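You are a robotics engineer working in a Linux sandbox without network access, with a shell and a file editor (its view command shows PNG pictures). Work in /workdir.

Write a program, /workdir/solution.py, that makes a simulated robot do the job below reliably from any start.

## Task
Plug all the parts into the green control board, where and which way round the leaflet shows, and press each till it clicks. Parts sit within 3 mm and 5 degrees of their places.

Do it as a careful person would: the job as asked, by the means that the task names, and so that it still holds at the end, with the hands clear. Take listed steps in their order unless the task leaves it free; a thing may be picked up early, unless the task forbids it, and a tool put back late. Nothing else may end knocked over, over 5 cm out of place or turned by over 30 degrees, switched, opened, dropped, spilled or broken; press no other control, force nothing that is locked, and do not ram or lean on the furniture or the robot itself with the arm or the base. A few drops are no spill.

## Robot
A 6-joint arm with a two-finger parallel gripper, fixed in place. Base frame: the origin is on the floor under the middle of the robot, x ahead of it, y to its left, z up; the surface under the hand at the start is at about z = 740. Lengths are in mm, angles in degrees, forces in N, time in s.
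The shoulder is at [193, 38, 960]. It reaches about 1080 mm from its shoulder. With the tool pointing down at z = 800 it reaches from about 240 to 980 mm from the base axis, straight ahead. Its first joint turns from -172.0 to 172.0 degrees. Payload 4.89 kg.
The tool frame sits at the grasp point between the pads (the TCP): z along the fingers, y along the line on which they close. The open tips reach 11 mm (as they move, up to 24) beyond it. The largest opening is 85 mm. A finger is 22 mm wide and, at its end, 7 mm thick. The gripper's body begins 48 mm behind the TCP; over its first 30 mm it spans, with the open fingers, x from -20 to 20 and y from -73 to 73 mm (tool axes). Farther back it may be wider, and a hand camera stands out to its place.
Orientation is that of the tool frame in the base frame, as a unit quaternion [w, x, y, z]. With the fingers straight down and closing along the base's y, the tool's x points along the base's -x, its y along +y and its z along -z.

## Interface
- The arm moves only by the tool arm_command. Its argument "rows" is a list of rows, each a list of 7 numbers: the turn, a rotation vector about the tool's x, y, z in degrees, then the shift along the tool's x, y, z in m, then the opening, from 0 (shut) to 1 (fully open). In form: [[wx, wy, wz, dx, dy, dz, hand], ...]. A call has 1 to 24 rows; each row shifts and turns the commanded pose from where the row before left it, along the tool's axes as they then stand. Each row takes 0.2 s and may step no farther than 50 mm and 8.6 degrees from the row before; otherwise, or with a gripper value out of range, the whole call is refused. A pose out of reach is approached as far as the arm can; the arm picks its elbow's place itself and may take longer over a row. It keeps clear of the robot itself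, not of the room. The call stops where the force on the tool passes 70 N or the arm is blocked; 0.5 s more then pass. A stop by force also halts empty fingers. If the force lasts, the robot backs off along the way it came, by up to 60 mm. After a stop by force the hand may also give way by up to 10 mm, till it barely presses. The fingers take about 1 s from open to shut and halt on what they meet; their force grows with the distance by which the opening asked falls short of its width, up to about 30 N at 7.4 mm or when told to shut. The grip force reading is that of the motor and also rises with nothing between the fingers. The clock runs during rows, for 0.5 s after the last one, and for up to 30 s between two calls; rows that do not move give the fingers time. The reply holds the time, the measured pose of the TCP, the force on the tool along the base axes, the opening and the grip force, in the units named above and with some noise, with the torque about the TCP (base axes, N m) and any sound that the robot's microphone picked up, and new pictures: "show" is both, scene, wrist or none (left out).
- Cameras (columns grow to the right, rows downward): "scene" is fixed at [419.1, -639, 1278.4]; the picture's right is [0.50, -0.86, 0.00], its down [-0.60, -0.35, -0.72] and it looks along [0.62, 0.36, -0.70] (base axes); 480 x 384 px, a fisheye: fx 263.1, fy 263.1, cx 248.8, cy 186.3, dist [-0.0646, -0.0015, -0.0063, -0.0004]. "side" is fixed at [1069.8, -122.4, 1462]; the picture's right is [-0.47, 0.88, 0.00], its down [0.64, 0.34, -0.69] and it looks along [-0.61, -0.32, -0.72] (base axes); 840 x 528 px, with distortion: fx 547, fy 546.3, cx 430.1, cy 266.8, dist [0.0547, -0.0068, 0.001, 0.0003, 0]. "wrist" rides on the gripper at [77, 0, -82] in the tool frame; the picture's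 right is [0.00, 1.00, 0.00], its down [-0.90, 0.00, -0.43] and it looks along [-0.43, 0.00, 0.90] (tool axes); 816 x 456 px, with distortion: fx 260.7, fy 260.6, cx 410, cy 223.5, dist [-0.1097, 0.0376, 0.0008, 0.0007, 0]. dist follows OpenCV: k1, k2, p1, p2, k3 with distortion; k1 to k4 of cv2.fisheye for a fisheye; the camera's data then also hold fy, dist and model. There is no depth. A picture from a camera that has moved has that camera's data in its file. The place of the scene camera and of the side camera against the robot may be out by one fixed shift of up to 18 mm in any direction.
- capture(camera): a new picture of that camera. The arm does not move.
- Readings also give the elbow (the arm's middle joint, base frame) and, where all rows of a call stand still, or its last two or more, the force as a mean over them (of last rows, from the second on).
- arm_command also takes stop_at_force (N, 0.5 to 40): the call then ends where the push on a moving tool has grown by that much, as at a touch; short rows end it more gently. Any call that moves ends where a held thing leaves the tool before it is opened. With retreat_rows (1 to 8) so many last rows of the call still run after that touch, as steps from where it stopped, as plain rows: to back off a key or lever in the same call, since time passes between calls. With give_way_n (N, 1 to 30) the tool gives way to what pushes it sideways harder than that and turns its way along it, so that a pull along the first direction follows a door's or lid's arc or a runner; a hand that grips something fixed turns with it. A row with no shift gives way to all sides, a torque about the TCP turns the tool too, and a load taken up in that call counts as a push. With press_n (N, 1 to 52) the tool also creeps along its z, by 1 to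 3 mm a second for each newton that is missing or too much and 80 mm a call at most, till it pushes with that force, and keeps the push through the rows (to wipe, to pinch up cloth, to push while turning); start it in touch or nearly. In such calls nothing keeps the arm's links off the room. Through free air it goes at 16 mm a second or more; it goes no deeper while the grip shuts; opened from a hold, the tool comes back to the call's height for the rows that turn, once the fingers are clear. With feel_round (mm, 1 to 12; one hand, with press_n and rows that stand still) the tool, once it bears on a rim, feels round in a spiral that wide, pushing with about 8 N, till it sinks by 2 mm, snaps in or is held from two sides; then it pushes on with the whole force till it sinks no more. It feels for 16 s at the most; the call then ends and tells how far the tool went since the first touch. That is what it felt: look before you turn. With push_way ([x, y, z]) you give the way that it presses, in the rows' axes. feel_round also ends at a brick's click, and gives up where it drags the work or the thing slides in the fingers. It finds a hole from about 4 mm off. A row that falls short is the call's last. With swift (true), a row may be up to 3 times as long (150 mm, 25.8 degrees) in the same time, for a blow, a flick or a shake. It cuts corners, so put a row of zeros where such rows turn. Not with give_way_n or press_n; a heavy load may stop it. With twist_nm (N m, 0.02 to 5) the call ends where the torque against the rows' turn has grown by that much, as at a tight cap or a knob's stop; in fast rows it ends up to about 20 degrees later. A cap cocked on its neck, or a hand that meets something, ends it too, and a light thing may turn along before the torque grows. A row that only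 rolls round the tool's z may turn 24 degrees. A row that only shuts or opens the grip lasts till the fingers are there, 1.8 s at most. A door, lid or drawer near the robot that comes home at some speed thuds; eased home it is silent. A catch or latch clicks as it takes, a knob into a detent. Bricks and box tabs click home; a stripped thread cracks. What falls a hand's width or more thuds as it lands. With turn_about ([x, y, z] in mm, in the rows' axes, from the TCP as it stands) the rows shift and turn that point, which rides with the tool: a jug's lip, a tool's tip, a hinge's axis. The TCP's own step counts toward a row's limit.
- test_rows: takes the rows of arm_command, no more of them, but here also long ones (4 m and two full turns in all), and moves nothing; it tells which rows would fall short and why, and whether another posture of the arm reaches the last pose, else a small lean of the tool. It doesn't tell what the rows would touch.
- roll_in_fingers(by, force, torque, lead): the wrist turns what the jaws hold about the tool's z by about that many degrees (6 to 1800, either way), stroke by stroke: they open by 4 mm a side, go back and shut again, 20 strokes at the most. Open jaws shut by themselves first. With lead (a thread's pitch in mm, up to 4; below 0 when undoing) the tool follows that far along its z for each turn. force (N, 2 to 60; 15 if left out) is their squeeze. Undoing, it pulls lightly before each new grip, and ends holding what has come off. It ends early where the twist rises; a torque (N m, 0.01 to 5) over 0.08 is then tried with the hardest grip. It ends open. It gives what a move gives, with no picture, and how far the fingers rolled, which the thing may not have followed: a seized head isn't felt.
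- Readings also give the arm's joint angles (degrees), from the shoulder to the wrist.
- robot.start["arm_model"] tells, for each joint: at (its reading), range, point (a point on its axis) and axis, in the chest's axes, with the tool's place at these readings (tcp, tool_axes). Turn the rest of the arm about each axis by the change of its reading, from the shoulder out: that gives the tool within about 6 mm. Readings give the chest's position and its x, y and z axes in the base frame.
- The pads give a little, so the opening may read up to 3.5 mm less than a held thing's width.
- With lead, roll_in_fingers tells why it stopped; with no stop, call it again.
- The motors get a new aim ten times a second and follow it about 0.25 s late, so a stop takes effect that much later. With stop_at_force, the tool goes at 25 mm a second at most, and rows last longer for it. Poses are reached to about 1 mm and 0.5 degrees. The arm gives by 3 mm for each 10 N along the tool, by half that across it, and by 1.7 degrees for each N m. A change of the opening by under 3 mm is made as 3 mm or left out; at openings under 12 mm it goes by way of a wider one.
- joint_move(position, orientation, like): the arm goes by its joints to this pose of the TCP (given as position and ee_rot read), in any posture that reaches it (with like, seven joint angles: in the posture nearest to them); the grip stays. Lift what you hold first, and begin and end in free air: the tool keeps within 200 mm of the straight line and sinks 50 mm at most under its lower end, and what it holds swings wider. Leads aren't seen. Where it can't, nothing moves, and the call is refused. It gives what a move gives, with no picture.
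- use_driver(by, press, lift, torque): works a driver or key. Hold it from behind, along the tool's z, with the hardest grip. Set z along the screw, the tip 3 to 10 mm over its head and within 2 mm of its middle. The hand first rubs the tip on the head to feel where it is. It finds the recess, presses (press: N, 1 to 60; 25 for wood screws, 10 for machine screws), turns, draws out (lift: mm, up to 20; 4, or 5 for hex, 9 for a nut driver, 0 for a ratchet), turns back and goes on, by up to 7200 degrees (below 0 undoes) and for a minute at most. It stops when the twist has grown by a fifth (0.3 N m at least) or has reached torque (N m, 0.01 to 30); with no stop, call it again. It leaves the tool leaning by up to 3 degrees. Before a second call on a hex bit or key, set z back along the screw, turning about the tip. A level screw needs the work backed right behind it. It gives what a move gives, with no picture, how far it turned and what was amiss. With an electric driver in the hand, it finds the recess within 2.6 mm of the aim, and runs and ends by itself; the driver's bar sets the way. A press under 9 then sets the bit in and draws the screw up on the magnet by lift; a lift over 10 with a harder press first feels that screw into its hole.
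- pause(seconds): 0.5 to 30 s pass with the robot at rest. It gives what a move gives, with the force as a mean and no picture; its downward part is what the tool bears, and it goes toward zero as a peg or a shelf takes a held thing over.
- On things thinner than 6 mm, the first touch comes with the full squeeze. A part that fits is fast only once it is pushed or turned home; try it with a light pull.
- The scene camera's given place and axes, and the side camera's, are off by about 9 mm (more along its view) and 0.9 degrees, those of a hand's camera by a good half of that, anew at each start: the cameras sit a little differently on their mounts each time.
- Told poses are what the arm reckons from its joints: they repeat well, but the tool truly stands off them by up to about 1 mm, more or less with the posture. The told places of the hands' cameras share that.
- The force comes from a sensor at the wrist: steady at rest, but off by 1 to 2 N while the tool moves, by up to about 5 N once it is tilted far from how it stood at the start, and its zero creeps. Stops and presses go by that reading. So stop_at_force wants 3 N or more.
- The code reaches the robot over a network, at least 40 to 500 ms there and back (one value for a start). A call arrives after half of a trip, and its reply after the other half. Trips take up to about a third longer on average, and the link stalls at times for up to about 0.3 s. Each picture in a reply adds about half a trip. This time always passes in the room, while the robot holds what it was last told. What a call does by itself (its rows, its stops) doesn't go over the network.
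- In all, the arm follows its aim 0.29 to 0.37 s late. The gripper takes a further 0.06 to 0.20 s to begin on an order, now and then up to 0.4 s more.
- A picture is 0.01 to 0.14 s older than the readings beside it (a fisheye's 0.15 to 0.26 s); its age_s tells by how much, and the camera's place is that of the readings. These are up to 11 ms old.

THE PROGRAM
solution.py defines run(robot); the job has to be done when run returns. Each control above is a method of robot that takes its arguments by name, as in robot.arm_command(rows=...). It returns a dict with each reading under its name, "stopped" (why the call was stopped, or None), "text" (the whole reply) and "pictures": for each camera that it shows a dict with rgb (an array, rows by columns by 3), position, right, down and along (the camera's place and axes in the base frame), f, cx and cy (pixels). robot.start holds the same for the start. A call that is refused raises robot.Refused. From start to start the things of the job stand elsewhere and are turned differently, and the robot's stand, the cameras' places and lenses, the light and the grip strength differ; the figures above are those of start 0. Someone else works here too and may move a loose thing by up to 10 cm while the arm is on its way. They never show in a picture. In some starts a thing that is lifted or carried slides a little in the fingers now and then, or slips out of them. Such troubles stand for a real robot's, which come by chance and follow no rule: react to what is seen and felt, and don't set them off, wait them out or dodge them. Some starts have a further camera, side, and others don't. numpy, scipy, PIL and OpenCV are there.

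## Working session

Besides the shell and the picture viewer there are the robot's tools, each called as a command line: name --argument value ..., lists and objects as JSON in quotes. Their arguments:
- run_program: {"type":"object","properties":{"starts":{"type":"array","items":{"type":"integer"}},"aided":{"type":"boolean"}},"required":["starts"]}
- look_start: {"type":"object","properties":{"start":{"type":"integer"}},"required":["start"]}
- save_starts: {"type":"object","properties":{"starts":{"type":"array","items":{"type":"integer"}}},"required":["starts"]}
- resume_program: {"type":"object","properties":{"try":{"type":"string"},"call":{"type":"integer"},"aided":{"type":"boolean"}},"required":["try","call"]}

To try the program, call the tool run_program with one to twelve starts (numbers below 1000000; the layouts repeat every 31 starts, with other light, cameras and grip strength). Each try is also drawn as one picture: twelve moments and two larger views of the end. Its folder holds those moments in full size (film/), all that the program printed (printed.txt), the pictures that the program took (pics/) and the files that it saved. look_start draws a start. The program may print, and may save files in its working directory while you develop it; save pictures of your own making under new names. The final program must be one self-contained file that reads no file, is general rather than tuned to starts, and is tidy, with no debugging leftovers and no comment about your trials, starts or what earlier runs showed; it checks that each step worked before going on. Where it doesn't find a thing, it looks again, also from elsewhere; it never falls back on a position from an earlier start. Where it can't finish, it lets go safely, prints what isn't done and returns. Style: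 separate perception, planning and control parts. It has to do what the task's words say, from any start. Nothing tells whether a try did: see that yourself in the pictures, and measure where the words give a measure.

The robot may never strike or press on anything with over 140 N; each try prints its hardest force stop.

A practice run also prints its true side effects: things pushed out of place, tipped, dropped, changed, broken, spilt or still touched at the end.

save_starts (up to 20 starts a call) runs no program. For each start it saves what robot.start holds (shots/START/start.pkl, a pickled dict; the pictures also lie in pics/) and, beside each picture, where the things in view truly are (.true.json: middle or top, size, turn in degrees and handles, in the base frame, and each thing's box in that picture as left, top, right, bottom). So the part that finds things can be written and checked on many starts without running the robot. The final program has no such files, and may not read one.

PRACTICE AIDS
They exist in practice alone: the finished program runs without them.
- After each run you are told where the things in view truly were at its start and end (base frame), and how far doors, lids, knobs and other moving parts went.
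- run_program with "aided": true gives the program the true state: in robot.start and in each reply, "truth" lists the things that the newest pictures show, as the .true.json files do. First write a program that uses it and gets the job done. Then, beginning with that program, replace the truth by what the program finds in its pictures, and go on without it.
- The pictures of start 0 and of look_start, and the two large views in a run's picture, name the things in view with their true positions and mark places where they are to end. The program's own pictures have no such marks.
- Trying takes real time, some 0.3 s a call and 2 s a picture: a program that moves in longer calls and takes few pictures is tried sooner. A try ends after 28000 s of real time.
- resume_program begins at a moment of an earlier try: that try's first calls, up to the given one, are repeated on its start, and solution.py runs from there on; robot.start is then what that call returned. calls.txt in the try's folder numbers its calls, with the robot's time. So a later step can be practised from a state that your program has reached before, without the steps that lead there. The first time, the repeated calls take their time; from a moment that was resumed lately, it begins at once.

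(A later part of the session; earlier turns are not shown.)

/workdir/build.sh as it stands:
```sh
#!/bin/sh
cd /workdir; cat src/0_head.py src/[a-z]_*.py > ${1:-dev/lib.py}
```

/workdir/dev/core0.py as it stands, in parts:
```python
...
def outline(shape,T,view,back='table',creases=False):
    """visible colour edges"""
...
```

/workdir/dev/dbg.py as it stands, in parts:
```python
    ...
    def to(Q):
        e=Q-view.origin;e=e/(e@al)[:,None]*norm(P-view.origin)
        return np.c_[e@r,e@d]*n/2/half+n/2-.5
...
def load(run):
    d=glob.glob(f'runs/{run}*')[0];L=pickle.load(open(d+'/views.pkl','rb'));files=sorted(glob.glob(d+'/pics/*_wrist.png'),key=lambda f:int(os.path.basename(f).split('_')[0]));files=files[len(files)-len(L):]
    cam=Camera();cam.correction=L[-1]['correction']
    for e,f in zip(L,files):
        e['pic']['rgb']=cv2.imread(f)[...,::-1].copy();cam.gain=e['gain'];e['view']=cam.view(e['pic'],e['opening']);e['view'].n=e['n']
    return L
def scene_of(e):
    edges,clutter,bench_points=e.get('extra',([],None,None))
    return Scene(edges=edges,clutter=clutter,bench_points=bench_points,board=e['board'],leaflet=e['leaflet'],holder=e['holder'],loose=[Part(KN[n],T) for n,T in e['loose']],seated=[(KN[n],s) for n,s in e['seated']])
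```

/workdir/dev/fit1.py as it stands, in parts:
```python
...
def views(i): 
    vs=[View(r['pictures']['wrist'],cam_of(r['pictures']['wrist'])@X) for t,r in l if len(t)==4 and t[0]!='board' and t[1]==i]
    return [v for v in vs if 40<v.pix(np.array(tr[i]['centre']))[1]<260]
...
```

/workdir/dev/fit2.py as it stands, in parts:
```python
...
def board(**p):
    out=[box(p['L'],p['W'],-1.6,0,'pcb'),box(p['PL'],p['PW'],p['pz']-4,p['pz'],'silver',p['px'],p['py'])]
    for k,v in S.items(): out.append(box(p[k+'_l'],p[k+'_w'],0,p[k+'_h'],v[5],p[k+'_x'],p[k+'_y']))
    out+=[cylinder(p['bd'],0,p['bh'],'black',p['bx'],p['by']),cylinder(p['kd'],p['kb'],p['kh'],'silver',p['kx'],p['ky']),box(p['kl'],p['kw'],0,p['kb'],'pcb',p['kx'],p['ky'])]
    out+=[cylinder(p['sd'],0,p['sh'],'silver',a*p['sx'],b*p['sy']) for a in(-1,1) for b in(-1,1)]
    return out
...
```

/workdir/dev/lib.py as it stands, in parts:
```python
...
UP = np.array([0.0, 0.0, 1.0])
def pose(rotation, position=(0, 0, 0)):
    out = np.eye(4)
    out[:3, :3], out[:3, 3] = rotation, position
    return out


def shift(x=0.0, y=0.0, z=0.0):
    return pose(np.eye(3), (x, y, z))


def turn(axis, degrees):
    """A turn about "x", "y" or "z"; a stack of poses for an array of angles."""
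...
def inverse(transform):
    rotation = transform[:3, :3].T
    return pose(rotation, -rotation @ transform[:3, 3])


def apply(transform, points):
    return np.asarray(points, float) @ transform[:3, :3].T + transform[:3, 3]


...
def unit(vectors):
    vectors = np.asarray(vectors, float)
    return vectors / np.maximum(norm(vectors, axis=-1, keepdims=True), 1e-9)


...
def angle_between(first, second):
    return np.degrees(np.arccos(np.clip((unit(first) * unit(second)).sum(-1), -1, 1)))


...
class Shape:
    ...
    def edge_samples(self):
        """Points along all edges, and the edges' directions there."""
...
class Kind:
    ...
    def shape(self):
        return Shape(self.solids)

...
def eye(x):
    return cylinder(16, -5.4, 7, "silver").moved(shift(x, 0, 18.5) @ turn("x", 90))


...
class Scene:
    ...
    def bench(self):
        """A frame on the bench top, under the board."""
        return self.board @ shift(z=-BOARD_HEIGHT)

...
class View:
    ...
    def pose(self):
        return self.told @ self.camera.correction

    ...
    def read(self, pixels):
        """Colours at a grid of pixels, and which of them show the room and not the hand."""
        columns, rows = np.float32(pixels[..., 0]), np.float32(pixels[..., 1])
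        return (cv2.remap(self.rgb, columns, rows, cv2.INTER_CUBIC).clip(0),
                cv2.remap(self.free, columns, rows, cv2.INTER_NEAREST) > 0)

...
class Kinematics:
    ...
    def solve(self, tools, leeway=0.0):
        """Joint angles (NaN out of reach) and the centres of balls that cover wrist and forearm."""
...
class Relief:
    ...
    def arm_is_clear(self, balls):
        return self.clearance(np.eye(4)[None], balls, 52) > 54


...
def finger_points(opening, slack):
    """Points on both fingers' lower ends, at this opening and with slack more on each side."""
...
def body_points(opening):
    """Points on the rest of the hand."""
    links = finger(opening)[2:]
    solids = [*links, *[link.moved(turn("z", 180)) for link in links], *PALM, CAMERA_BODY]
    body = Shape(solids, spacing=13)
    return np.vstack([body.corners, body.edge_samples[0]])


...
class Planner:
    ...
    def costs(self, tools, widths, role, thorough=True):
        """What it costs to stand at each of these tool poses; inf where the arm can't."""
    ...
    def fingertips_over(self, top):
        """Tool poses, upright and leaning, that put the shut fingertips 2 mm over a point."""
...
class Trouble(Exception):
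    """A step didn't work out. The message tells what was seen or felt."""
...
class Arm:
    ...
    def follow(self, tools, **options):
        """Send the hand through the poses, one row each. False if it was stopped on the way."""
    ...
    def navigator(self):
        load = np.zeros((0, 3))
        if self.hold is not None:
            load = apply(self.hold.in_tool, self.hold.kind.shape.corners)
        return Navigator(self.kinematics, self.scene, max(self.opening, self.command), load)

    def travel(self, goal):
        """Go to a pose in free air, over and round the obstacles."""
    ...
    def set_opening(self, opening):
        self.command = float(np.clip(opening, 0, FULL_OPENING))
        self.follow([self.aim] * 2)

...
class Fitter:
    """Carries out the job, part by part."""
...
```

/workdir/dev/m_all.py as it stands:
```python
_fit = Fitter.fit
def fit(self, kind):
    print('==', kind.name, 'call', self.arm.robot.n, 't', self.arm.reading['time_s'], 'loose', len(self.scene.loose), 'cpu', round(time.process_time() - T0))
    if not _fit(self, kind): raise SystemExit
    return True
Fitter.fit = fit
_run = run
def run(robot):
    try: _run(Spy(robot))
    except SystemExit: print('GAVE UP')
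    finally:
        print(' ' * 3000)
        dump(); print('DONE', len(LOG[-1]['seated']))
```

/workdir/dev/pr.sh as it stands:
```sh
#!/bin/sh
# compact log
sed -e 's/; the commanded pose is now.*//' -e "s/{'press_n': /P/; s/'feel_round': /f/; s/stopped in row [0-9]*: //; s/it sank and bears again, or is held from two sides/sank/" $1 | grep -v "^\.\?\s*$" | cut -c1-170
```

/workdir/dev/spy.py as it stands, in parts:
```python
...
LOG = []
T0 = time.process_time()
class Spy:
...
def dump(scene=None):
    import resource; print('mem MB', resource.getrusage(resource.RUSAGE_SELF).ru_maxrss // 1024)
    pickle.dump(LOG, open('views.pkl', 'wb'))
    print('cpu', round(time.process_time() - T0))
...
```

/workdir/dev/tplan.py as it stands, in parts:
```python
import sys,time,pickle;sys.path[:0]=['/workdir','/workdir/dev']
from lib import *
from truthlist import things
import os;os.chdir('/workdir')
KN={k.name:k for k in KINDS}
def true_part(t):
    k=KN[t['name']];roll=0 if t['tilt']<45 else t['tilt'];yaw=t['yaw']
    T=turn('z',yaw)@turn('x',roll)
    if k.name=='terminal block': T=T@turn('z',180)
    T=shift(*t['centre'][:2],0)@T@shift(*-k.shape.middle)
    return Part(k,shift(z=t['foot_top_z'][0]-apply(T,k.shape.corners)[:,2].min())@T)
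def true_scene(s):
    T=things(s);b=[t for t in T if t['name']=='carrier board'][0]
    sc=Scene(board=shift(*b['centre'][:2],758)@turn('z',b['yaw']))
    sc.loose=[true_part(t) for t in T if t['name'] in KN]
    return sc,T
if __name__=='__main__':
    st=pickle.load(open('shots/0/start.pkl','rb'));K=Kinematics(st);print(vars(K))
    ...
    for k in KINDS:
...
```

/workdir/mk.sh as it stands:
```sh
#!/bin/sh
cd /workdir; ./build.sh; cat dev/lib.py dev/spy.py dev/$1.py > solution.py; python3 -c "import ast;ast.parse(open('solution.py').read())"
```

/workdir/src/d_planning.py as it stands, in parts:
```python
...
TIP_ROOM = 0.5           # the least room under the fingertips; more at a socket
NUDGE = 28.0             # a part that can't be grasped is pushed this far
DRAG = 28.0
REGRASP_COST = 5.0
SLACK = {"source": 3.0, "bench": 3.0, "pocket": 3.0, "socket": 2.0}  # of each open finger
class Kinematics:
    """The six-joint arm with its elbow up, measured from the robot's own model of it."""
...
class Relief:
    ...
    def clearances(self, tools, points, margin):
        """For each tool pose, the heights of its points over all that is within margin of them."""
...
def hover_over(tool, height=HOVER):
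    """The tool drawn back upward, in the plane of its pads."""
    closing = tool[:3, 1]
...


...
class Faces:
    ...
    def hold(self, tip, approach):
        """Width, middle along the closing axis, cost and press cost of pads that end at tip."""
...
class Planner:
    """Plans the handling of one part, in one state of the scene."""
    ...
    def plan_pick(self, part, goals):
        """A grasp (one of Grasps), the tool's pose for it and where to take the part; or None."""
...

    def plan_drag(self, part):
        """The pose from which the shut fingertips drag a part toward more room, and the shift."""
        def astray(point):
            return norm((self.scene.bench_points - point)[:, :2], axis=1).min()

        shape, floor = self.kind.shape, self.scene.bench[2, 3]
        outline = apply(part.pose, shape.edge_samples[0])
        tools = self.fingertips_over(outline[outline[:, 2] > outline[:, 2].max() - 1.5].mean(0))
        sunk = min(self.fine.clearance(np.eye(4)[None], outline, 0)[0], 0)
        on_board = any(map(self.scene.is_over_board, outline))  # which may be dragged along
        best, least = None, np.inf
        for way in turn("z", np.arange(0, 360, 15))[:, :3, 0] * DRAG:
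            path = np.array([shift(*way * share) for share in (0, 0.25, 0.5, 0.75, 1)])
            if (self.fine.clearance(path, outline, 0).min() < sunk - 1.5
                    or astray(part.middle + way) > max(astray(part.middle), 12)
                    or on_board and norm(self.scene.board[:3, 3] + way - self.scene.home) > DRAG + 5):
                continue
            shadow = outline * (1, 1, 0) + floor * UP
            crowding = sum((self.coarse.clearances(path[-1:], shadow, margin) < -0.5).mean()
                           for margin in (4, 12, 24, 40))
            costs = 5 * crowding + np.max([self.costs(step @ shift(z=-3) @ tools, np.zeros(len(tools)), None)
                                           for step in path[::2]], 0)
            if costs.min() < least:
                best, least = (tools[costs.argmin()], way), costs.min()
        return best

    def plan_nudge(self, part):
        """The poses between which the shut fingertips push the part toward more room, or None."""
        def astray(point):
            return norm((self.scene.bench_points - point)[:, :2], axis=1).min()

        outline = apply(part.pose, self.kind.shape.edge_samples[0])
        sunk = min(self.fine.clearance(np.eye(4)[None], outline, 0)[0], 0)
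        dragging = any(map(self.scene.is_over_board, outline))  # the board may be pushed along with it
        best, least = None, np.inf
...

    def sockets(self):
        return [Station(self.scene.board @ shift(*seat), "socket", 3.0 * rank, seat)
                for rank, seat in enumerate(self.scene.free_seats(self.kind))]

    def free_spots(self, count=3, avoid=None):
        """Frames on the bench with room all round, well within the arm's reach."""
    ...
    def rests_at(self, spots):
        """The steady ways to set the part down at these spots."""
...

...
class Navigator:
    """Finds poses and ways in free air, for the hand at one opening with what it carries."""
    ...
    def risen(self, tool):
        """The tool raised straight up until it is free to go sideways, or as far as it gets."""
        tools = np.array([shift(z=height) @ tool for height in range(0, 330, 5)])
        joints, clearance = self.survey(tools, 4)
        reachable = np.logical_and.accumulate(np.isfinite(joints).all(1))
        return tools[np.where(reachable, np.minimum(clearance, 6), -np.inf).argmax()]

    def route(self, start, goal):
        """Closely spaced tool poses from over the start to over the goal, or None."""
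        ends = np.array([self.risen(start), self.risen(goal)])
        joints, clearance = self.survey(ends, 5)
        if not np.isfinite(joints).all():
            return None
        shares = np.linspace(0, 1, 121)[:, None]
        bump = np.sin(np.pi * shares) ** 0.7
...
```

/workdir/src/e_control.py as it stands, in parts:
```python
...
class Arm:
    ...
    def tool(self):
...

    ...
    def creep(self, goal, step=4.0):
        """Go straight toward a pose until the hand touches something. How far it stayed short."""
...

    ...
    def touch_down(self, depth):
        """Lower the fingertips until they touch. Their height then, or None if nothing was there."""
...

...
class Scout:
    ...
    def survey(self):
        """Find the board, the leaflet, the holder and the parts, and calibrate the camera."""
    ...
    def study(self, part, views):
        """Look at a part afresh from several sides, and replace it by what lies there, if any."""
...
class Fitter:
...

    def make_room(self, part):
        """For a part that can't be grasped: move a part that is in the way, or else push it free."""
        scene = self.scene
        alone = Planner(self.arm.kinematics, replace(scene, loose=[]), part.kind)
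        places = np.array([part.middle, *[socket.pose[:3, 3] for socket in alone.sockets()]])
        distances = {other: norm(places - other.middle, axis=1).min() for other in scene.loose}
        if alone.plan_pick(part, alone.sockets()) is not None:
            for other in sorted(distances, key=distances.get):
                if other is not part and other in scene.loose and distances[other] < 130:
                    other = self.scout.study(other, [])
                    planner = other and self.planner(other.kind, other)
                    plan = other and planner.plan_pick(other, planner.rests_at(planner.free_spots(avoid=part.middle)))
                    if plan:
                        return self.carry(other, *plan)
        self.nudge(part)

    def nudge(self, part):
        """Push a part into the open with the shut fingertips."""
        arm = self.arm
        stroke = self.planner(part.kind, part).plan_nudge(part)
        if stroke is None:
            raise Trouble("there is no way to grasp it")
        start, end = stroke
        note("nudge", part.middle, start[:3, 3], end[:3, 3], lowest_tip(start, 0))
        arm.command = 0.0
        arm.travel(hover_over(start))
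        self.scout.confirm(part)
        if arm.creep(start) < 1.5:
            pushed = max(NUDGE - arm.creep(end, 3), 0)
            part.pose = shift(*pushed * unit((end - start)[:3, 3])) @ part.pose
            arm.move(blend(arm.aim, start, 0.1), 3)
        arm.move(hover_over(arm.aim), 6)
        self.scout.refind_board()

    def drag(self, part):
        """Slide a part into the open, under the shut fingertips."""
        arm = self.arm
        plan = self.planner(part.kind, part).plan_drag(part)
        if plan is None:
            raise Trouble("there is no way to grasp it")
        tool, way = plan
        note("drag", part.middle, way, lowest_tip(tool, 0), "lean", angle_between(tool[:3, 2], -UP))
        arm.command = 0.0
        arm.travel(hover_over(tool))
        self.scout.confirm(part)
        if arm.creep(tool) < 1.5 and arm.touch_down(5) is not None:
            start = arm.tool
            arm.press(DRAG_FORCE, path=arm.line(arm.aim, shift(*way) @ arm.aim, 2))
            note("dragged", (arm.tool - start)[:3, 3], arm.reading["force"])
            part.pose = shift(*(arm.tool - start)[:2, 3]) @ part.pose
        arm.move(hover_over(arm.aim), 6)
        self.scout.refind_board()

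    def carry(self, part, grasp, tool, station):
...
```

```bash
cd /workdir && for s in 1 3; do dev/pr.sh runs/024_start$s/printed.txt | grep "drag\|RESULT\|^T" | cut -c1-130; done; sed 's/([0-9.,]*)//g' /tmp/t7.txt | grep -c .; grep -c "FAIL\|!R" /tmp/t7.txt
```

```text
  v14 drag [ 768.2  -604.84  748.96] [14.   24.25  0.  ] 760.07 lean 10.00
RESULT processor module expected [-0.04  0.36  0.  ] got (array([-0.19,  0.37,  0.  ]), 0)
  v20 drag [ 417.89 -615.19  750.31] [27.05 -7.25  0.  ] 762.76 lean 0.00
  v21 dragged [26.7 -6.7 -0.2] [-2.9, -1.2, 4.3]
RESULT motor driver expected [26.93 -6.97  0.  ] got (array([27.13, -6.17,  0.  ]), 0)
  v26 drag [ 747.65 -304.4   748.71] [ 19.8 -19.8   0. ] 759.33 lean 0.00
  v27 dragged [ 20.5 -19.8  -0.1] [-0.8, -0.1, 2.2]
RESULT radio module expected [ 20.56 -19.82   0.  ] got (array([ 19.03, -17.54,   0.  ]), 0)
  v43 drag [ 649.05 -625.65  747.41] [28.  0.  0.] 756.55 lean 10.00
RESULT relay expected [-0.4   0.03  0.  ] got (array([-0.7 ,  0.23,  0.  ]), 0)
  v49 drag [ 372.79 -365.74  746.25] [19.8 19.8  0. ] 754.46 lean 0.00
  v50 dragged [20.2 18.3 -0.1] [-2.8, -1.5, 4.8]
RESULT terminal block expected [20.46 18.11  0.  ] got (array([20.64, 18.83,  0.  ]), 0)
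  v55 drag [ 561.67 -306.63  742.16] [24.25 14.    0.  ] 746.46 lean 0.00
  v56 dragged [23.6 13.5 -0.4] [-2.0, -1.2, 3.0]
RESULT blade fuse expected [23.56 13.05  0.  ] got (array([23.48, 13.61,  0.  ]), 0)
  v61 drag [ 778.17 -394.29  749.11] [-28.   0.   0.] 760.27 lean 0.00
  v62 dragged [-27.2  -0.4  -0.1] [0.2, -0.1, 1.7]
RESULT display module expected [-27.14  -0.22   0.  ] got (array([-27.23,  -0.01,   0.  ]), 0)
  v67 drag [ 515.18 -287.79  748.26] [-27.05  -7.25   0.  ] 758.45 lean 0.00
  v68 dragged [-26.5  -7.4  -0.3] [0.0, 0.6, 2.9]
RESULT buzzer expected [-26.64  -7.38   0.  ] got (array([-26.5 ,  -7.72,   0.  ]), 0)
  v73 drag [ 628.31 -335.63  749.62] [ 7.25 27.05  0.  ] 762.70 lean 0.00
RESULT distance sensor expected [ 0.07 -0.04  0.04] got (array([ 0.08,  2.25, -0.3 ]), 3)
  v79 drag [ 426.25 -565.13  748.28] [14.   24.25  0.  ] 757.99 lean 0.00
  v80 dragged [14.3 24.1 -0.1] [-1.3, -2.2, 2.4]
RESULT speed knob expected [14.21 24.23  0.  ] got (array([14.33, 24.43,  0.  ]), 9)
  v11 drag [444.43 842.2  749.13] [-24.25  14.     0.  ] 760.24 lean 10.00
RESULT processor module expected [-0.08 -0.15  0.  ] got (array([0.07, 0.08, 0.  ]), 0)
  v17 drag [396.86 786.47 750.48] [-19.8  19.8   0. ] 762.93 lean 10.00
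RESULT motor driver expected [-0.62  0.1   0.  ] got (array([-0.19, -0.03,  0.  ]), 0)
  v23 drag [294.24 785.41 748.88] [24.25 14.    0.  ] 759.50 lean 0.00
  v24 dragged [24.4 13.5 -0.3] [-1.7, -0.8, 2.7]
RESULT radio module expected [24.42 13.7   0.  ] got (array([23.91, 13.28,  0.  ]), 2)
  v29 drag [220.91 654.25 747.58] [19.8 19.8  0. ] 756.72 lean 0.00
  v30 dragged [19.8 19.3  0. ] [-0.1, -0.1, 2.2]
RESULT relay expected [19.73 19.85  0.  ] got (array([19.79, 19.49,  0.  ]), 0)
  v35 drag [244.41 725.16 746.43] [ 0. 28.  0.] 754.64 lean 0.00
  v36 dragged [-0.1 28.1 -0.1] [0.7, -0.9, 2.5]
RESULT terminal block expected [-0.23 28.66  0.  ] got (array([ 0.16, 27.97,  0.  ]), 0)
  v41 drag [285.76 849.82 742.33] [27.05  7.25  0.  ] 746.64 lean 10.00
RESULT blade fuse expected [-0.4   0.56  0.  ] got (array([0.  , 0.28, 0.  ]), 0)
  v47 drag [224.34 814.51 749.28] [ 0. 28.  0.] 760.45 lean 0.00
  v48 dragged [-0.6 27.8  0. ] [1.0, -1.2, 3.4]
RESULT display module expected [-0.69 27.65  0.  ] got (array([-0.58, 27.04,  0.  ]), 0)
  v53 drag [491.66 788.72 748.43] [ 0. 28.  0.] 758.63 lean 10.00
RESULT buzzer expected [-0.13  0.19  0.  ] got (array([0.14, 0.15, 0.  ]), 0)
  v59 drag [422.06 475.98 746.91] [-24.25 -14.     0.  ] 755.19 lean 0.00
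  v60 dragged [-24.1 -13.8  -0.1] [0.9, 1.3, 2.5]
RESULT distance sensor expected [-23.96 -13.24   0.  ] got (array([-20.37, -12.19,   0.  ]), 1)
  v65 drag [505.75 466.06 748.46] [-27.05   7.25   0.  ] 758.16 lean 0.00
  v66 dragged [-26.1   7.1  -0.1] [1.5, -1.0, 3.2]
RESULT speed knob expected [-26.2    7.78   0.  ] got (array([-26.47,   7.07,   0.  ]), 0)
31
0
```

```bash
cd /workdir && head -5 runs/024_start3/calls.txt | cut -c1-250; python3 - <<'EOF'
import sys; sys.path.insert(0,'/workdir/dev')
from dbg import *
L=pickle.load(open('runs/024_start3/views.pkl','rb'))
print([(i,L[i]['n']) for i in (12,18,42,54,24)])
EOF
sed -n 36,46p runs/024_start3/calls.txt | cut -c1-300
```

```text
1 3.8 s arm_command
2 4.7 s arm_command
3 9.3 s arm_command
4 10.2 s arm_command
5 13.9 s arm_command
[(12, 26), (18, 41), (42, 106), (54, 139), (24, 57)]
36 108.5 s arm_command
37 109.5 s arm_command
38 112.9 s arm_command
39 113.8 s arm_command
40 117.4 s arm_command
41 118.3 s arm_command
42 121.2 s arm_command
43 123.6 s arm_command
44 125.7 s arm_command
45 127.5 s arm_command
46 128.4 s arm_command
```

```bash
cd /workdir && python3 - <<'EOF'
import sys; sys.path.insert(0,'/workdir/dev'); from sub import sub
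src=open('src/d_planning.py').read()
a=src.index('    def plan_nudge(self, part):');b=src.index('    def sockets(self):')
sub('d',src[a:b],'')
sub('d','NUDGE = 28.0             # a part that can\'t be grasped is pushed this far\nDRAG = 28.0\n','DRAG = 30.0              # a part that can\'t be grasped is slid this far\n')
src=open('src/e_control.py').read()
a=src.index('    def nudge(self, part):');b=src.index('    def drag(self, part):')
sub('e',src[a:b],'')
sub('e','''        if arm.creep(tool) < 1.5 and arm.touch_down(5) is not None:
''','''        if arm.creep(shift(z=-2) @ tool) < 4:
''')
src=open('src/e_control.py').read()
a=src.index('    def make_room(self, part):');b=src.index('    def drag(self, part):')
sub('e',src[a:b],'''    def make_room(self, part):
        """For a part that can't be grasped: move a part that is in the way, or else drag it free."""
        scene = self.scene
        alone = Planner(self.arm.kinematics, replace(scene, loose=[]), part.kind)
        places = np.array([part.middle, *[socket.pose[:3, 3] for socket in alone.sockets()]])
        distances = {other: norm(places - other.middle, axis=1).min() for other in scene.loose}
        if alone.plan_pick(part, alone.sockets()) is not None:
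            for other in sorted(distances, key=distances.get):
                if other is not part and distances[other] < 130 and self.move_aside(other, part.middle):
                    return
        self.drag(part)

    def move_aside(self, part, point):
        """Take a part to a free place away from a point. Whether there was a way to."""
        part = self.scout.study(part, []) if part in self.scene.loose else None
        if part is None:
            return False
        planner = self.planner(part.kind, part)
        plan = planner.plan_pick(part, planner.rests_at(planner.free_spots(avoid=point)))
        if plan is not None:
            self.carry(part, *plan)
        return plan is not None

''')
sub('d','''        """The tool raised straight up until it is free to go sideways, or as far as it gets."""
        tools = np.array([shift(z=height) @ tool for height in range(0, 330, 5)])
        joints, clearance = self.survey(tools, 4)
        reachable = np.logical_and.accumulate(np.isfinite(joints).all(1))
        return tools[np.where(reachable, np.minimum(clearance, 6), -np.inf).argmax()]
''','''        """The tool raised straight up until it is free to go sideways, or as far as it gets.

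        From the very edge of the arm's reach it is first brought back within it.
        """
        inward = unit((self.kinematics.base - tool[:3, 3]) * (1, 1, 0))
        for step in (0, 10, -10, 25, -25, 50, -50, 100):
            tools = np.array([shift(*step * inward + height * UP) @ tool for height in range(0, 330, 5)])
            joints, clearance = self.survey(tools, 4)
            reachable = np.logical_and.accumulate(np.isfinite(joints).all(1))
            if reachable[0]:
                return tools[np.where(reachable, np.minimum(clearance, 6), -np.inf).argmax()]
        return tool
''')
EOF
./build.sh; cat > dev/t38.py <<'EOF'
from dbg import *
L=load('023_start5');sc=scene_of(L[175]);sc.home=sc.board[:3,3];k=KN['blade fuse']
kin=Kinematics(pickle.load(open('shots/5/start.pkl','rb')))
part=[p for p in sc.loose if p.kind is k][0];print(apply(inverse(sc.leaflet),part.middle))
t=time.time();r=Planner(kin,sc,k,part).plan_drag(part);print(r and (angle_between(r[0][:3,2],-UP),r[1]@sc.leaflet[:3,:3]),time.time()-t)
print(Navigator(kin,sc,0.).route(L[175]['view'].tool,hover_over(r[0])) is not None)
EOF
python3 dev/t38.py
```

```text
[-55.71  -6.92   9.45]
None 0.17560052871704102Traceback (most recent call last):
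  File "/workdir/dev/t38.py", line 6, in <module>
    print(Navigator(kin,sc,0.).route(L[175]['view'].tool,hover_over(r[0])) is not None)
                                                                    ~^^^
TypeError: 'NoneType' object is not subscriptable
```

```bash
cd /workdir && cat >> dev/t38.py <<'EOF'
EOF
sed -i '$d' dev/t38.py; cat >> dev/t38.py <<'EOF'
P=Planner(kin,sc,k,part);outline=apply(part.pose,k.shape.edge_samples[0]);top=outline[outline[:,2]>outline[:,2].max()-1.5].mean(0);print(apply(inverse(sc.leaflet),top))
tools=P.fingertips_over(top);tools=shift(z=-3)@tools
print(P.fine.clearance(np.eye(4)[None],outline,0))
print(np.isfinite(P.costs(tools,np.zeros(len(tools)),None,False)).sum(),np.isfinite(P.costs(tools,np.zeros(len(tools)),None)).sum())
j,b=kin.solve(tools);ok=np.isfinite(j).all(1);print(ok.sum(),P.coarse.arm_is_clear(b)[ok].sum(), norm((top-kin.base)[:2]))
print(P.fine.clearance(tools,finger_points(0.,0.),0.5)[ok].round(),P.coarse.clearance(tools,body_points(0.),8)[ok].round())
EOF
python3 dev/t38.py
```

```text
[-55.71  -6.92   9.45]
None 0.2055680751800537
[-51.87  -3.83  18.46]
[-0.02]
24 0
29 29 979.3002752380619
[ -5.  -7. -10. -10.  -7. -14. -17. -19. -13. -13. -10. -14. -10. -14. -25. -10.  -7.  -5.  -7. -10. -19. -17. -14. -13. -13. -14. -10. -25. -14.] [  35.   26.    3.  -52.  -60.   27.   11.   -1.  -28.  -15.   14.   34.   13.   -2.  -12.    3.   26.   35.  -60.  -52.   -7.   11.   26. -108. -122.   34.
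   44.  -12.   -2.]
```

```bash
cd /workdir && python3 - <<'EOF'
import sys; sys.path.insert(0,'/workdir/dev'); from sub import sub
src=open('src/d_planning.py').read()
a=src.index('    def plan_drag(self, part):');b=src.index('    def sockets(self):')
sub('d',src[a:b],'''    def ways_out(self, part):
        """The shifts by which a part can be slid, each with how crowded it then is."""
        def astray(point):
            return norm((self.scene.bench_points - point)[:, :2], axis=1).min()

        scene, outline = self.scene, apply(part.pose, self.kind.shape.edge_samples[0])
        shadow = outline * (1, 1, 0) + scene.bench[2, 3] * UP
        sunk = min(self.fine.clearance(np.eye(4)[None], outline, 0)[0], 0)
        on_board = any(map(scene.is_over_board, outline))  # which may then be dragged along
        for way in turn("z", np.arange(0, 360, 15))[:, :3, 0] * DRAG:
            path = np.array([shift(*way * share) for share in (0.25, 0.5, 0.75, 1)])
            if (self.fine.clearance(path, outline, 0).min() > sunk - 1.5
                    and astray(part.middle + way) <= max(astray(part.middle), 12)
                    and not (on_board and norm(scene.board[:3, 3] + way - scene.home) > DRAG + 5)):
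                yield way, sum((self.coarse.clearances(path[-1:], shadow, margin) < -0.5).mean()
                               for margin in (4, 12, 24, 40))

    def plan_drag(self, part):
        """The pose from which the shut fingertips drag a part by its top, and the shift; or None."""
        outline = apply(part.pose, self.kind.shape.edge_samples[0])
        centred = self.fingertips_over(outline[outline[:, 2] > outline[:, 2].max() - 1.5].mean(0))
        best, least = None, np.inf
        for (way, crowding), ahead in product(self.ways_out(part), (0, 5)):
            tools = shift(*ahead * unit(way)) @ centred
            costs = [self.costs(shift(*way * share - 3 * UP) @ tools, np.zeros(len(tools)), None)
                     for share in (0, 0.5, 1)]
            costs = np.max(costs, 0) + 5 * crowding + ahead
            if costs.min() < least:
                best, least = (tools[costs.argmin()], way), costs.min()
        return best

''')
EOF
./build.sh; python3 dev/t38.py | head -2
cat > dev/m_drop.py <<'EOF'
_fit = Fitter.fit
FAILS = [0]
def fit(self, kind):
    print('==', kind.name, 'call', self.arm.robot.n, 't', self.arm.reading['time_s'], 'loose', len(self.scene.loose), 'cpu', round(time.process_time() - T0))
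    ok = _fit(self, kind)
    if not ok:
        print('FAILED', kind.name); FAILS[0] += 1
        if FAILS[0] > 1: raise SystemExit
    return ok
Fitter.fit = fit
RNG = [None]; DROPPED = set()
_arrive = Fitter.arrive
def arrive(self, station):
    arm = self.arm; rng = RNG[0]
    key = (arm.hold.kind.name, len(self.scene.seated))
    if key not in DROPPED and arm.hold.imprint:
        DROPPED.add(key)
        if rng.random() < 0.5:
            route = arm.navigator().route(arm.aim, hover_over(station.pose @ inverse(arm.hold.in_tool)))
            if route is not None:
                u = rng.random(); arm.travel(route[int(u * 120)])
                at = arm.tool @ arm.hold.in_tool
                print('DROP', arm.hold.kind.name, f'share {u:.2f} at', apply(inverse(self.scene.bench) @ at, arm.hold.kind.shape.middle), 'world', at[:3, 3], 'up', at[2, :3], 'call', arm.robot.n)
                width, arm.hold, arm.slipped_at = arm.hold.width, None, arm.tool[:3, 3]
                arm.set_opening(width + 14); arm.follow([arm.aim] * 2)
                raise Trouble('dropped on purpose')
    return _arrive(self, station)
Fitter.arrive = arrive
_run = run
def run(robot):
    RNG[0] = np.random.default_rng(int(robot.start['pictures']['wrist']['rgb'].sum()))
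    try: _run(Spy(robot))
    except SystemExit: print('GAVE UP')
    finally:
        print(' ' * 3000)
        dump(); print('DONE', len(LOG[-1]['seated']))
EOF
sed -i "s/print(' ' \* 3000)/print('.\\\\n' * 1500)/" dev/m_drop.py dev/m_all.py; grep -n "1500" dev/m_*.py
```

```text
[-55.71  -6.92   9.45]
(np.float64(39.999999999999986), array([ -1.28, -29.97,   0.  ])) 0.23424053192138672
dev/m_all.py:12:        print('.\n' * 1500)
dev/m_drop.py:35:        print('.\n' * 1500)
```

```bash
cd /workdir && sed -i "s/print('.\\\\n' \* 1500)/print(' ' * 3000)/" dev/m_drop.py dev/m_all.py; grep -n "3000" dev/m_*.py; ./mk.sh m_drop; rm -rf runs/00* runs/010* runs/011* runs/012* runs/013*
```

```text
dev/m_all.py:12:        print(' ' * 3000)
dev/m_drop.py:35:        print(' ' * 3000)
```

run_program --starts '[33,35,37,38,40,42]'

```text
start 33: the program ran to its end; ended at 1636 s after 777 calls; force stops 0; side effects: none; picture: runs/025_start33/film.png
truly, at the start (base frame, mm): carrier board middle [605.0, 308.0, 759.0], turned -45.0 degrees; processor module middle [331.0, 334.0, 749.0], turned -6.0 degrees; motor driver middle [661.0, 418.0, 751.0], turned 99.0 degrees; motor driver middle [731.0, 204.0, 751.0], turned -36.0 degrees; radio module middle [461.0, 408.0, 749.0], turned -175.0 degrees; relay middle [621.0, 95.0, 748.0], turned 152.0 degrees; relay middle [698.0, 94.0, 748.0], turned -130.0 degrees; terminal block middle [367.0, 237.0, 746.0], turned -121.0 degrees; terminal block middle [505.0, 462.0, 746.0], turned 143.0 degrees; blade fuse middle [561.0, 506.0, 743.0], turned -128.0 degrees; display module middle [383.0, 390.0, 749.0], turned -36.0 degrees; buzzer middle [429.0, 359.0, 749.0], turned 145.0 degrees; distance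 sensor middle [566.0, 181.0, 749.0], turned -15.0 degrees; speed knob middle [585.0, 38.0, 748.0], turned -48.0 degrees; lithium cell middle [216.0, 648.0, 757.0], turned -45.0 degrees; lithium cell middle [177.0, 610.0, 757.0], turned -45.0 degrees
truly, at the end (base frame, mm): carrier board middle [605.0, 308.0, 759.0], turned -45.0 degrees; processor module middle [595.0, 318.0, 767.0], turned -45.0 degrees; motor driver middle [660.0, 253.0, 768.0], turned -45.0 degrees; motor driver middle [633.0, 279.0, 768.0], turned -45.0 degrees; radio module middle [553.0, 360.0, 771.0], turned -44.0 degrees; relay middle [669.0, 312.0, 769.0], turned 135.0 degrees; relay middle [694.0, 287.0, 769.0], turned -45.0 degrees; terminal block middle [613.0, 367.0, 768.0], turned 135.0 degrees; terminal block middle [585.0, 395.0, 768.0], turned 135.0 degrees; blade fuse middle [641.0, 340.0, 767.0], turned 135.0 degrees; display module middle [554.0, 296.0, 767.0], turned -45.0 degrees; buzzer middle [517.0, 330.0, 766.0], turned -46.0 degrees; distance sensor middle [623.0, 226.0, 772.0], turned -45.0 degrees; speed knob middle [588.0, 260.0, 774.0], turned -100.0 degrees; control board leaflet middle [828.0, 479.0, 873.0], turned -35.0 degrees; parts holder middle [485.0, 223.0, 748.0], turned -49.0 degrees
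                                                                                                                                                                                                                                                                                                                                                                                                                                                                                                                                                                                                                                                                                                                                                                                                                                                                                                                                                                                                                                                                                                                                                                                                                                                                                                                                                                                                                                                                                                                                                                                                                                                                                                                                                                                                                                                                                                                                                                                                                                                                                                                                                                                                                                                                                                                                                                                                                                                                                                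                                                                        
mem MB 444
cpu 323
DONE 13

start 35: the program ran to its end; ended at 1898 s after 759 calls; force stops 0; side effects: none; picture: runs/025_start35/film.png
truly, at the start (base frame, mm): carrier board middle [590.0, -496.0, 759.0], turned -180.0 degrees; processor module middle [764.0, -559.0, 749.0], turned -32.0 degrees; motor driver middle [589.0, -618.0, 751.0], turned 170.0 degrees; motor driver middle [419.0, -607.0, 751.0], turned -55.0 degrees; radio module middle [568.0, -297.0, 749.0], turned 131.0 degrees; relay middle [334.0, -470.0, 748.0], turned -7.0 degrees; relay middle [446.0, -398.0, 748.0], turned -9.0 degrees; terminal block middle [767.0, -346.0, 746.0], turned -40.0 degrees; terminal block middle [770.0, -417.0, 746.0], turned -125.0 degrees; blade fuse middle [789.0, -504.0, 743.0], turned -14.0 degrees; display module middle [739.0, -467.0, 749.0], turned -169.0 degrees; buzzer middle [689.0, -280.0, 749.0], turned -68.0 degrees; distance sensor middle [416.0, -328.0, 747.0], turned -104.0 degrees; speed knob middle [356.0, -348.0, 748.0], turned 28.0 degrees; parts holder middle [590.0, -356.0, 748.0], turned -180.0 degrees; yellow lead middle [233.0, -346.0, 748.0]
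truly, at the end (base frame, mm): carrier board middle [590.0, -495.0, 759.0], turned -180.0 degrees; processor module middle [605.0, -495.0, 767.0], turned -180.0 degrees; motor driver middle [512.0, -495.0, 768.0], turned -180.0 degrees; motor driver middle [550.0, -495.0, 768.0], turned -180.0 degrees; radio module middle [664.0, -494.0, 771.0], turned -179.0 degrees; relay middle [513.0, -543.0, 769.0], turned 0.0 degrees; relay middle [549.0, -543.0, 769.0], turned 0.0 degrees; terminal block middle [627.0, -543.0, 768.0], turned 0.0 degrees; terminal block middle [667.0, -542.0, 768.0], turned 0.0 degrees; blade fuse middle [588.0, -543.0, 767.0], turned 1.0 degrees; display module middle [618.0, -451.0, 767.0], turned -180.0 degrees; buzzer middle [668.0, -448.0, 766.0], turned -122.0 degrees; distance sensor middle [520.0, -450.0, 772.0], turned -180.0 degrees; speed knob middle [568.0, -449.0, 774.0], turned 22.0 degrees; parts holder middle [590.0, -356.0, 748.0], turned 180.0 degrees; control board leaflet middle [537.0, -779.0, 873.0], turned 177.0 degrees
                                                                                                                                                                                                                                                                                                                                                                                                                                                                                                                                                                                                                                                                                                                                                                                                                                                                                                                                                                                                                                                                                                                                                                                                                                                                                                                                                                 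                                                                                                                                                                                                                                                                                                                                                                                                                                                                                                                                                                                                                                                                                                                                                                                                                                                                                                                                                                                                                                                                                                                                                                                                       
mem MB 571
cpu 272
DONE 13

start 37: the program ran to its end; ended at 3674 s after 1609 calls; force stops 0; side effects: cb driver0 on the floor; picture: runs/025_start37/film.png
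truly, at the start (base frame, mm): carrier board middle [488.0, -574.0, 759.0], turned 171.0 degrees; processor module middle [642.0, -353.0, 749.0], turned -29.0 degrees; motor driver middle [223.0, -433.0, 751.0], turned 179.0 degrees; motor driver middle [232.0, -550.0, 751.0], turned 80.0 degrees; radio module middle [704.0, -560.0, 749.0], turned 25.0 degrees; relay middle [299.0, -516.0, 748.0], turned -157.0 degrees; relay middle [573.0, -348.0, 748.0], turned -148.0 degrees; terminal block middle [289.0, -409.0, 746.0], turned 56.0 degrees; terminal block middle [349.0, -387.0, 746.0], turned 135.0 degrees; blade fuse middle [640.0, -533.0, 743.0], turned -11.0 degrees; display module middle [686.0, -475.0, 749.0], turned 59.0 degrees; buzzer middle [647.0, -672.0, 749.0], turned 62.0 degrees; distance sensor middle [287.0, -591.0, 747.0], turned 36.0 degrees; speed knob middle [286.0, -456.0, 748.0], turned -61.0 degrees; black lead middle [133.0, -556.0, 748.0]; blue lead middle [132.0, -476.0, 748.0]
truly, at the end (base frame, mm): carrier board middle [488.0, -573.0, 759.0], turned 171.0 degrees; processor module middle [503.0, -576.0, 767.0], turned 171.0 degrees; motor driver middle [796.0, -200.0, 9.0], turned -72.0 degrees; motor driver middle [448.0, -567.0, 768.0], turned 171.0 degrees; radio module middle [561.0, -585.0, 771.0], turned 171.0 degrees; relay middle [404.0, -609.0, 769.0], turned -8.0 degrees; relay middle [439.0, -614.0, 769.0], turned -9.0 degrees; terminal block middle [556.0, -632.0, 768.0], turned -9.0 degrees; terminal block middle [516.0, -626.0, 768.0], turned -9.0 degrees; blade fuse middle [478.0, -620.0, 767.0], turned -9.0 degrees; display module middle [522.0, -534.0, 767.0], turned 171.0 degrees; buzzer middle [572.0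, -540.0, 766.0], turned 56.0 degrees; distance sensor middle [426.0, -518.0, 772.0], turned 171.0 degrees; speed knob middle [473.0, -525.0, 774.0], turned 2.0 degrees; control board leaflet middle [436.0, -819.0, 873.0], turned -175.0 degrees; parts holder middle [490.0, -406.0, 748.0], turned -180.0 degrees
                                                                                                                                                                                                                                                                                                                                                                                                                                                                                                                                                                                                                                                                                                                                                                                                                                                                                                                                                                                                                                                                                                                                                                                                                                                                                                                                                                                                                                                                                                                                                                                                                                                                                                                                                                                                                                                                                                                                                                                                                                                                                                                                                                        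                                                                                                                                                                                                                                                                                                                                                                                                
mem MB 558
cpu 611
DONE 12

start 38: the program ran to its end; ended at 1893 s after 900 calls; force stops 0; side effects: none; picture: runs/025_start38/film.png
truly, at the start (base frame, mm): carrier board middle [653.0, -491.0, 759.0], turned -179.0 degrees; processor module middle [830.0, -514.0, 749.0], turned -119.0 degrees; motor driver middle [826.0, -390.0, 751.0], turned -129.0 degrees; motor driver middle [420.0, -582.0, 751.0], turned -116.0 degrees; radio module middle [869.0, -439.0, 749.0], turned 74.0 degrees; relay middle [488.0, -513.0, 748.0], turned 108.0 degrees; relay middle [459.0, -325.0, 748.0], turned 72.0 degrees; terminal block middle [802.0, -580.0, 746.0], turned -45.0 degrees; terminal block middle [461.0, -402.0, 746.0], turned -1.0 degrees; blade fuse middle [507.0, -281.0, 743.0], turned 146.0 degrees; display module middle [800.0, -270.0, 749.0], turned 158.0 degrees; buzzer middle [789.0, -344.0, 749.0], turned 90.0 degrees; distance sensor middle [708.0, -256.0, 747.0], turned 55.0 degrees; speed knob middle [418.0, -380.0, 748.0], turned -58.0 degrees; yellow lead middle [283.0, -346.0, 748.0]; parts holder middle [640.0, -356.0, 748.0], turned -180.0 degrees
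truly, at the end (base frame, mm): carrier board middle [652.0, -490.0, 759.0], turned -179.0 degrees; processor module middle [667.0, -490.0, 767.0], turned -180.0 degrees; motor driver middle [612.0, -491.0, 768.0], turned -180.0 degrees; motor driver middle [574.0, -491.0, 768.0], turned -179.0 degrees; radio module middle [726.0, -489.0, 771.0], turned -179.0 degrees; relay middle [610.0, -539.0, 769.0], turned 0.0 degrees; relay middle [574.0, -539.0, 769.0], turned -179.0 degrees; terminal block middle [688.0, -538.0, 768.0], turned -179.0 degrees; terminal block middle [729.0, -537.0, 768.0], turned 1.0 degrees; blade fuse middle [649.0, -538.0, 767.0], turned 1.0 degrees; display module middle [679.0, -446.0, 767.0], turned -179.0 degrees; buzzer middle [729.0, -443.0, 766.0], turned 78.0 degrees; distance sensor middle [581.0, -446.0, 772.0], turned -179.0 degrees; speed knob middle [629.0, -444.0, 774.0], turned 21.0 degrees; control board leaflet middle [637.0, -728.0, 873.0], turned -178.0 degrees; parts holder middle [640.0, -356.0, 748.0], turned -180.0 degrees
                                                                                                                                                                                                                                                                                                                                                                                                                                                                                                                                                                                                                                                                                                                                                                                                                                                                                                                                                                                                                                                                                                                                                                                                                                                                                                                                                           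                                                                                                                                                                                                                                                                                                                                                                                                                                                                                                                                                                                                                                                                                                                                                                                                                                                                                                                                                                                                                                                                                                                                                                                                             
mem MB 529
cpu 400
DONE 13

start 40: the program ran to its end; ended at 2057 s after 877 calls; force stops 0; side effects: none; picture: runs/025_start40/film.png
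truly, at the start (base frame, mm): carrier board middle [638.0, -498.0, 759.0], turned 177.0 degrees; processor module middle [792.0, -539.0, 749.0], turned -90.0 degrees; motor driver middle [414.0, -528.0, 751.0], turned -115.0 degrees; motor driver middle [434.0, -403.0, 751.0], turned 0.0 degrees; radio module middle [718.0, -295.0, 749.0], turned 152.0 degrees; relay middle [471.0, -583.0, 748.0], turned 41.0 degrees; relay middle [467.0, -510.0, 748.0], turned -77.0 degrees; terminal block middle [425.0, -330.0, 746.0], turned -4.0 degrees; terminal block middle [649.0, -294.0, 746.0], turned 115.0 degrees; blade fuse middle [773.0, -264.0, 743.0], turned -85.0 degrees; display module middle [811.0, -316.0, 749.0], turned 123.0 degrees; buzzer middle [826.0, -434.0, 749.0], turned -157.0 degrees; distance sensor middle [423.0, -262.0, 747.0], turned -164.0 degrees; speed knob middle [408.0, -571.0, 748.0], turned -106.0 degrees; parts holder middle [640.0, -356.0, 748.0], turned -180.0 degrees; yellow lead middle [283.0, -346.0, 748.0]
truly, at the end (base frame, mm): carrier board middle [638.0, -497.0, 759.0], turned 177.0 degrees; processor module middle [653.0, -498.0, 767.0], turned 177.0 degrees; motor driver middle [560.0, -493.0, 768.0], turned 178.0 degrees; motor driver middle [598.0, -495.0, 768.0], turned 177.0 degrees; radio module middle [712.0, -501.0, 771.0], turned 177.0 degrees; relay middle [594.0, -543.0, 769.0], turned -3.0 degrees; relay middle [558.0, -541.0, 769.0], turned -3.0 degrees; terminal block middle [711.0, -549.0, 768.0], turned -3.0 degrees; terminal block middle [672.0, -547.0, 768.0], turned -3.0 degrees; blade fuse middle [633.0, -545.0, 767.0], turned 177.0 degrees; display module middle [668.0, -454.0, 767.0], turned 177.0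 degrees; buzzer middle [718.0, -455.0, 766.0], turned -119.0 degrees; distance sensor middle [570.0, -448.0, 772.0], turned 178.0 degrees; speed knob middle [618.0, -450.0, 774.0], turned -69.0 degrees; control board leaflet middle [607.0, -773.0, 873.0], turned -172.0 degrees; parts holder middle [640.0, -356.0, 748.0], turned -180.0 degrees
                                                                                                                                                                                                                                                                                                                                                                                                                                                                                                                                                                                                                                                                                                                                                                                                                                                                                                                                                                                                                                                                                                                                                                                                                                                                                                                                                                                                                                                                                                                                                                                                                                                                                                                                                                                                                                                                                                                                                                                                                                                                                                                                      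                                                                                                                                                                                                                                                                                                                                                                                                                                  
mem MB 472
cpu 508
DONE 13

start 42: the program ran to its end; ended at 2204 s after 964 calls; force stops 0; side effects: none; picture: runs/025_start42/film.png
truly, at the start (base frame, mm): carrier board middle [740.0, -570.0, 759.0], turned 176.0 degrees; processor module middle [802.0, -327.0, 749.0], turned -39.0 degrees; motor driver middle [546.0, -367.0, 751.0], turned -105.0 degrees; motor driver middle [566.0, -582.0, 751.0], turned -166.0 degrees; radio module middle [913.0, -454.0, 749.0], turned -77.0 degrees; relay middle [583.0, -499.0, 748.0], turned -107.0 degrees; relay middle [519.0, -319.0, 748.0], turned -35.0 degrees; terminal block middle [704.0, -388.0, 751.0], turned 50.0 degrees; terminal block middle [489.0, -433.0, 746.0], turned -128.0 degrees; blade fuse middle [589.0, -627.0, 743.0], turned -8.0 degrees; display module middle [935.0, -386.0, 749.0], turned -125.0 degrees; buzzer middle [870.0, -326.0, 749.0], turned 137.0 degrees; distance sensor middle [497.0, -523.0, 747.0], turned -132.0 degrees; speed knob middle [769.0, -452.0, 748.0], turned 87.0 degrees; motor test rig middle [105.0, -516.0, 768.0], turned -180.0 degrees; blue plug middle [280.0, -496.0, 766.0], turned 0.0 degrees
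truly, at the end (base frame, mm): carrier board middle [740.0, -570.0, 759.0], turned 176.0 degrees; processor module middle [755.0, -571.0, 767.0], turned 176.0 degrees; motor driver middle [662.0, -565.0, 768.0], turned 176.0 degrees; motor driver middle [700.0, -567.0, 768.0], turned 176.0 degrees; radio module middle [814.0, -575.0, 771.0], turned 176.0 degrees; relay middle [695.0, -615.0, 769.0], turned -4.0 degrees; relay middle [659.0, -613.0, 769.0], turned -4.0 degrees; terminal block middle [773.0, -620.0, 768.0], turned -5.0 degrees; terminal block middle [813.0, -623.0, 768.0], turned -4.0 degrees; blade fuse middle [734.0, -618.0, 767.0], turned -4.0 degrees; display module middle [771.0, -528.0, 767.0], turned 176.0 degrees; buzzer middle [821.0, -529.0, 766.0], turned 37.0 degrees; distance sensor middle [673.0, -520.0, 772.0], turned 176.0 degrees; speed knob middle [721.0, -523.0, 774.0], turned 162.0 degrees; parts holder middle [748.0, -400.0, 748.0], turned -178.0 degrees; control board leaflet middle [676.0, -816.0, 873.0], turned -178.0 degrees
                                                                                                                                                                                                                                                                                                                                                                                                                                                                                                                                                                                                                                                                                                                                                                                                                                                                                                                                                                                                                                                                                                                                                                                                                                                                                                                                                                  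                                                                                                                                                                                                                                                                                                                                                                                                                                                                                                                                                                                                                                                                                                                                                                                                                                                                                                                                                                                                                                                                                                                                                                                                      
mem MB 458
cpu 485
DONE 13
```

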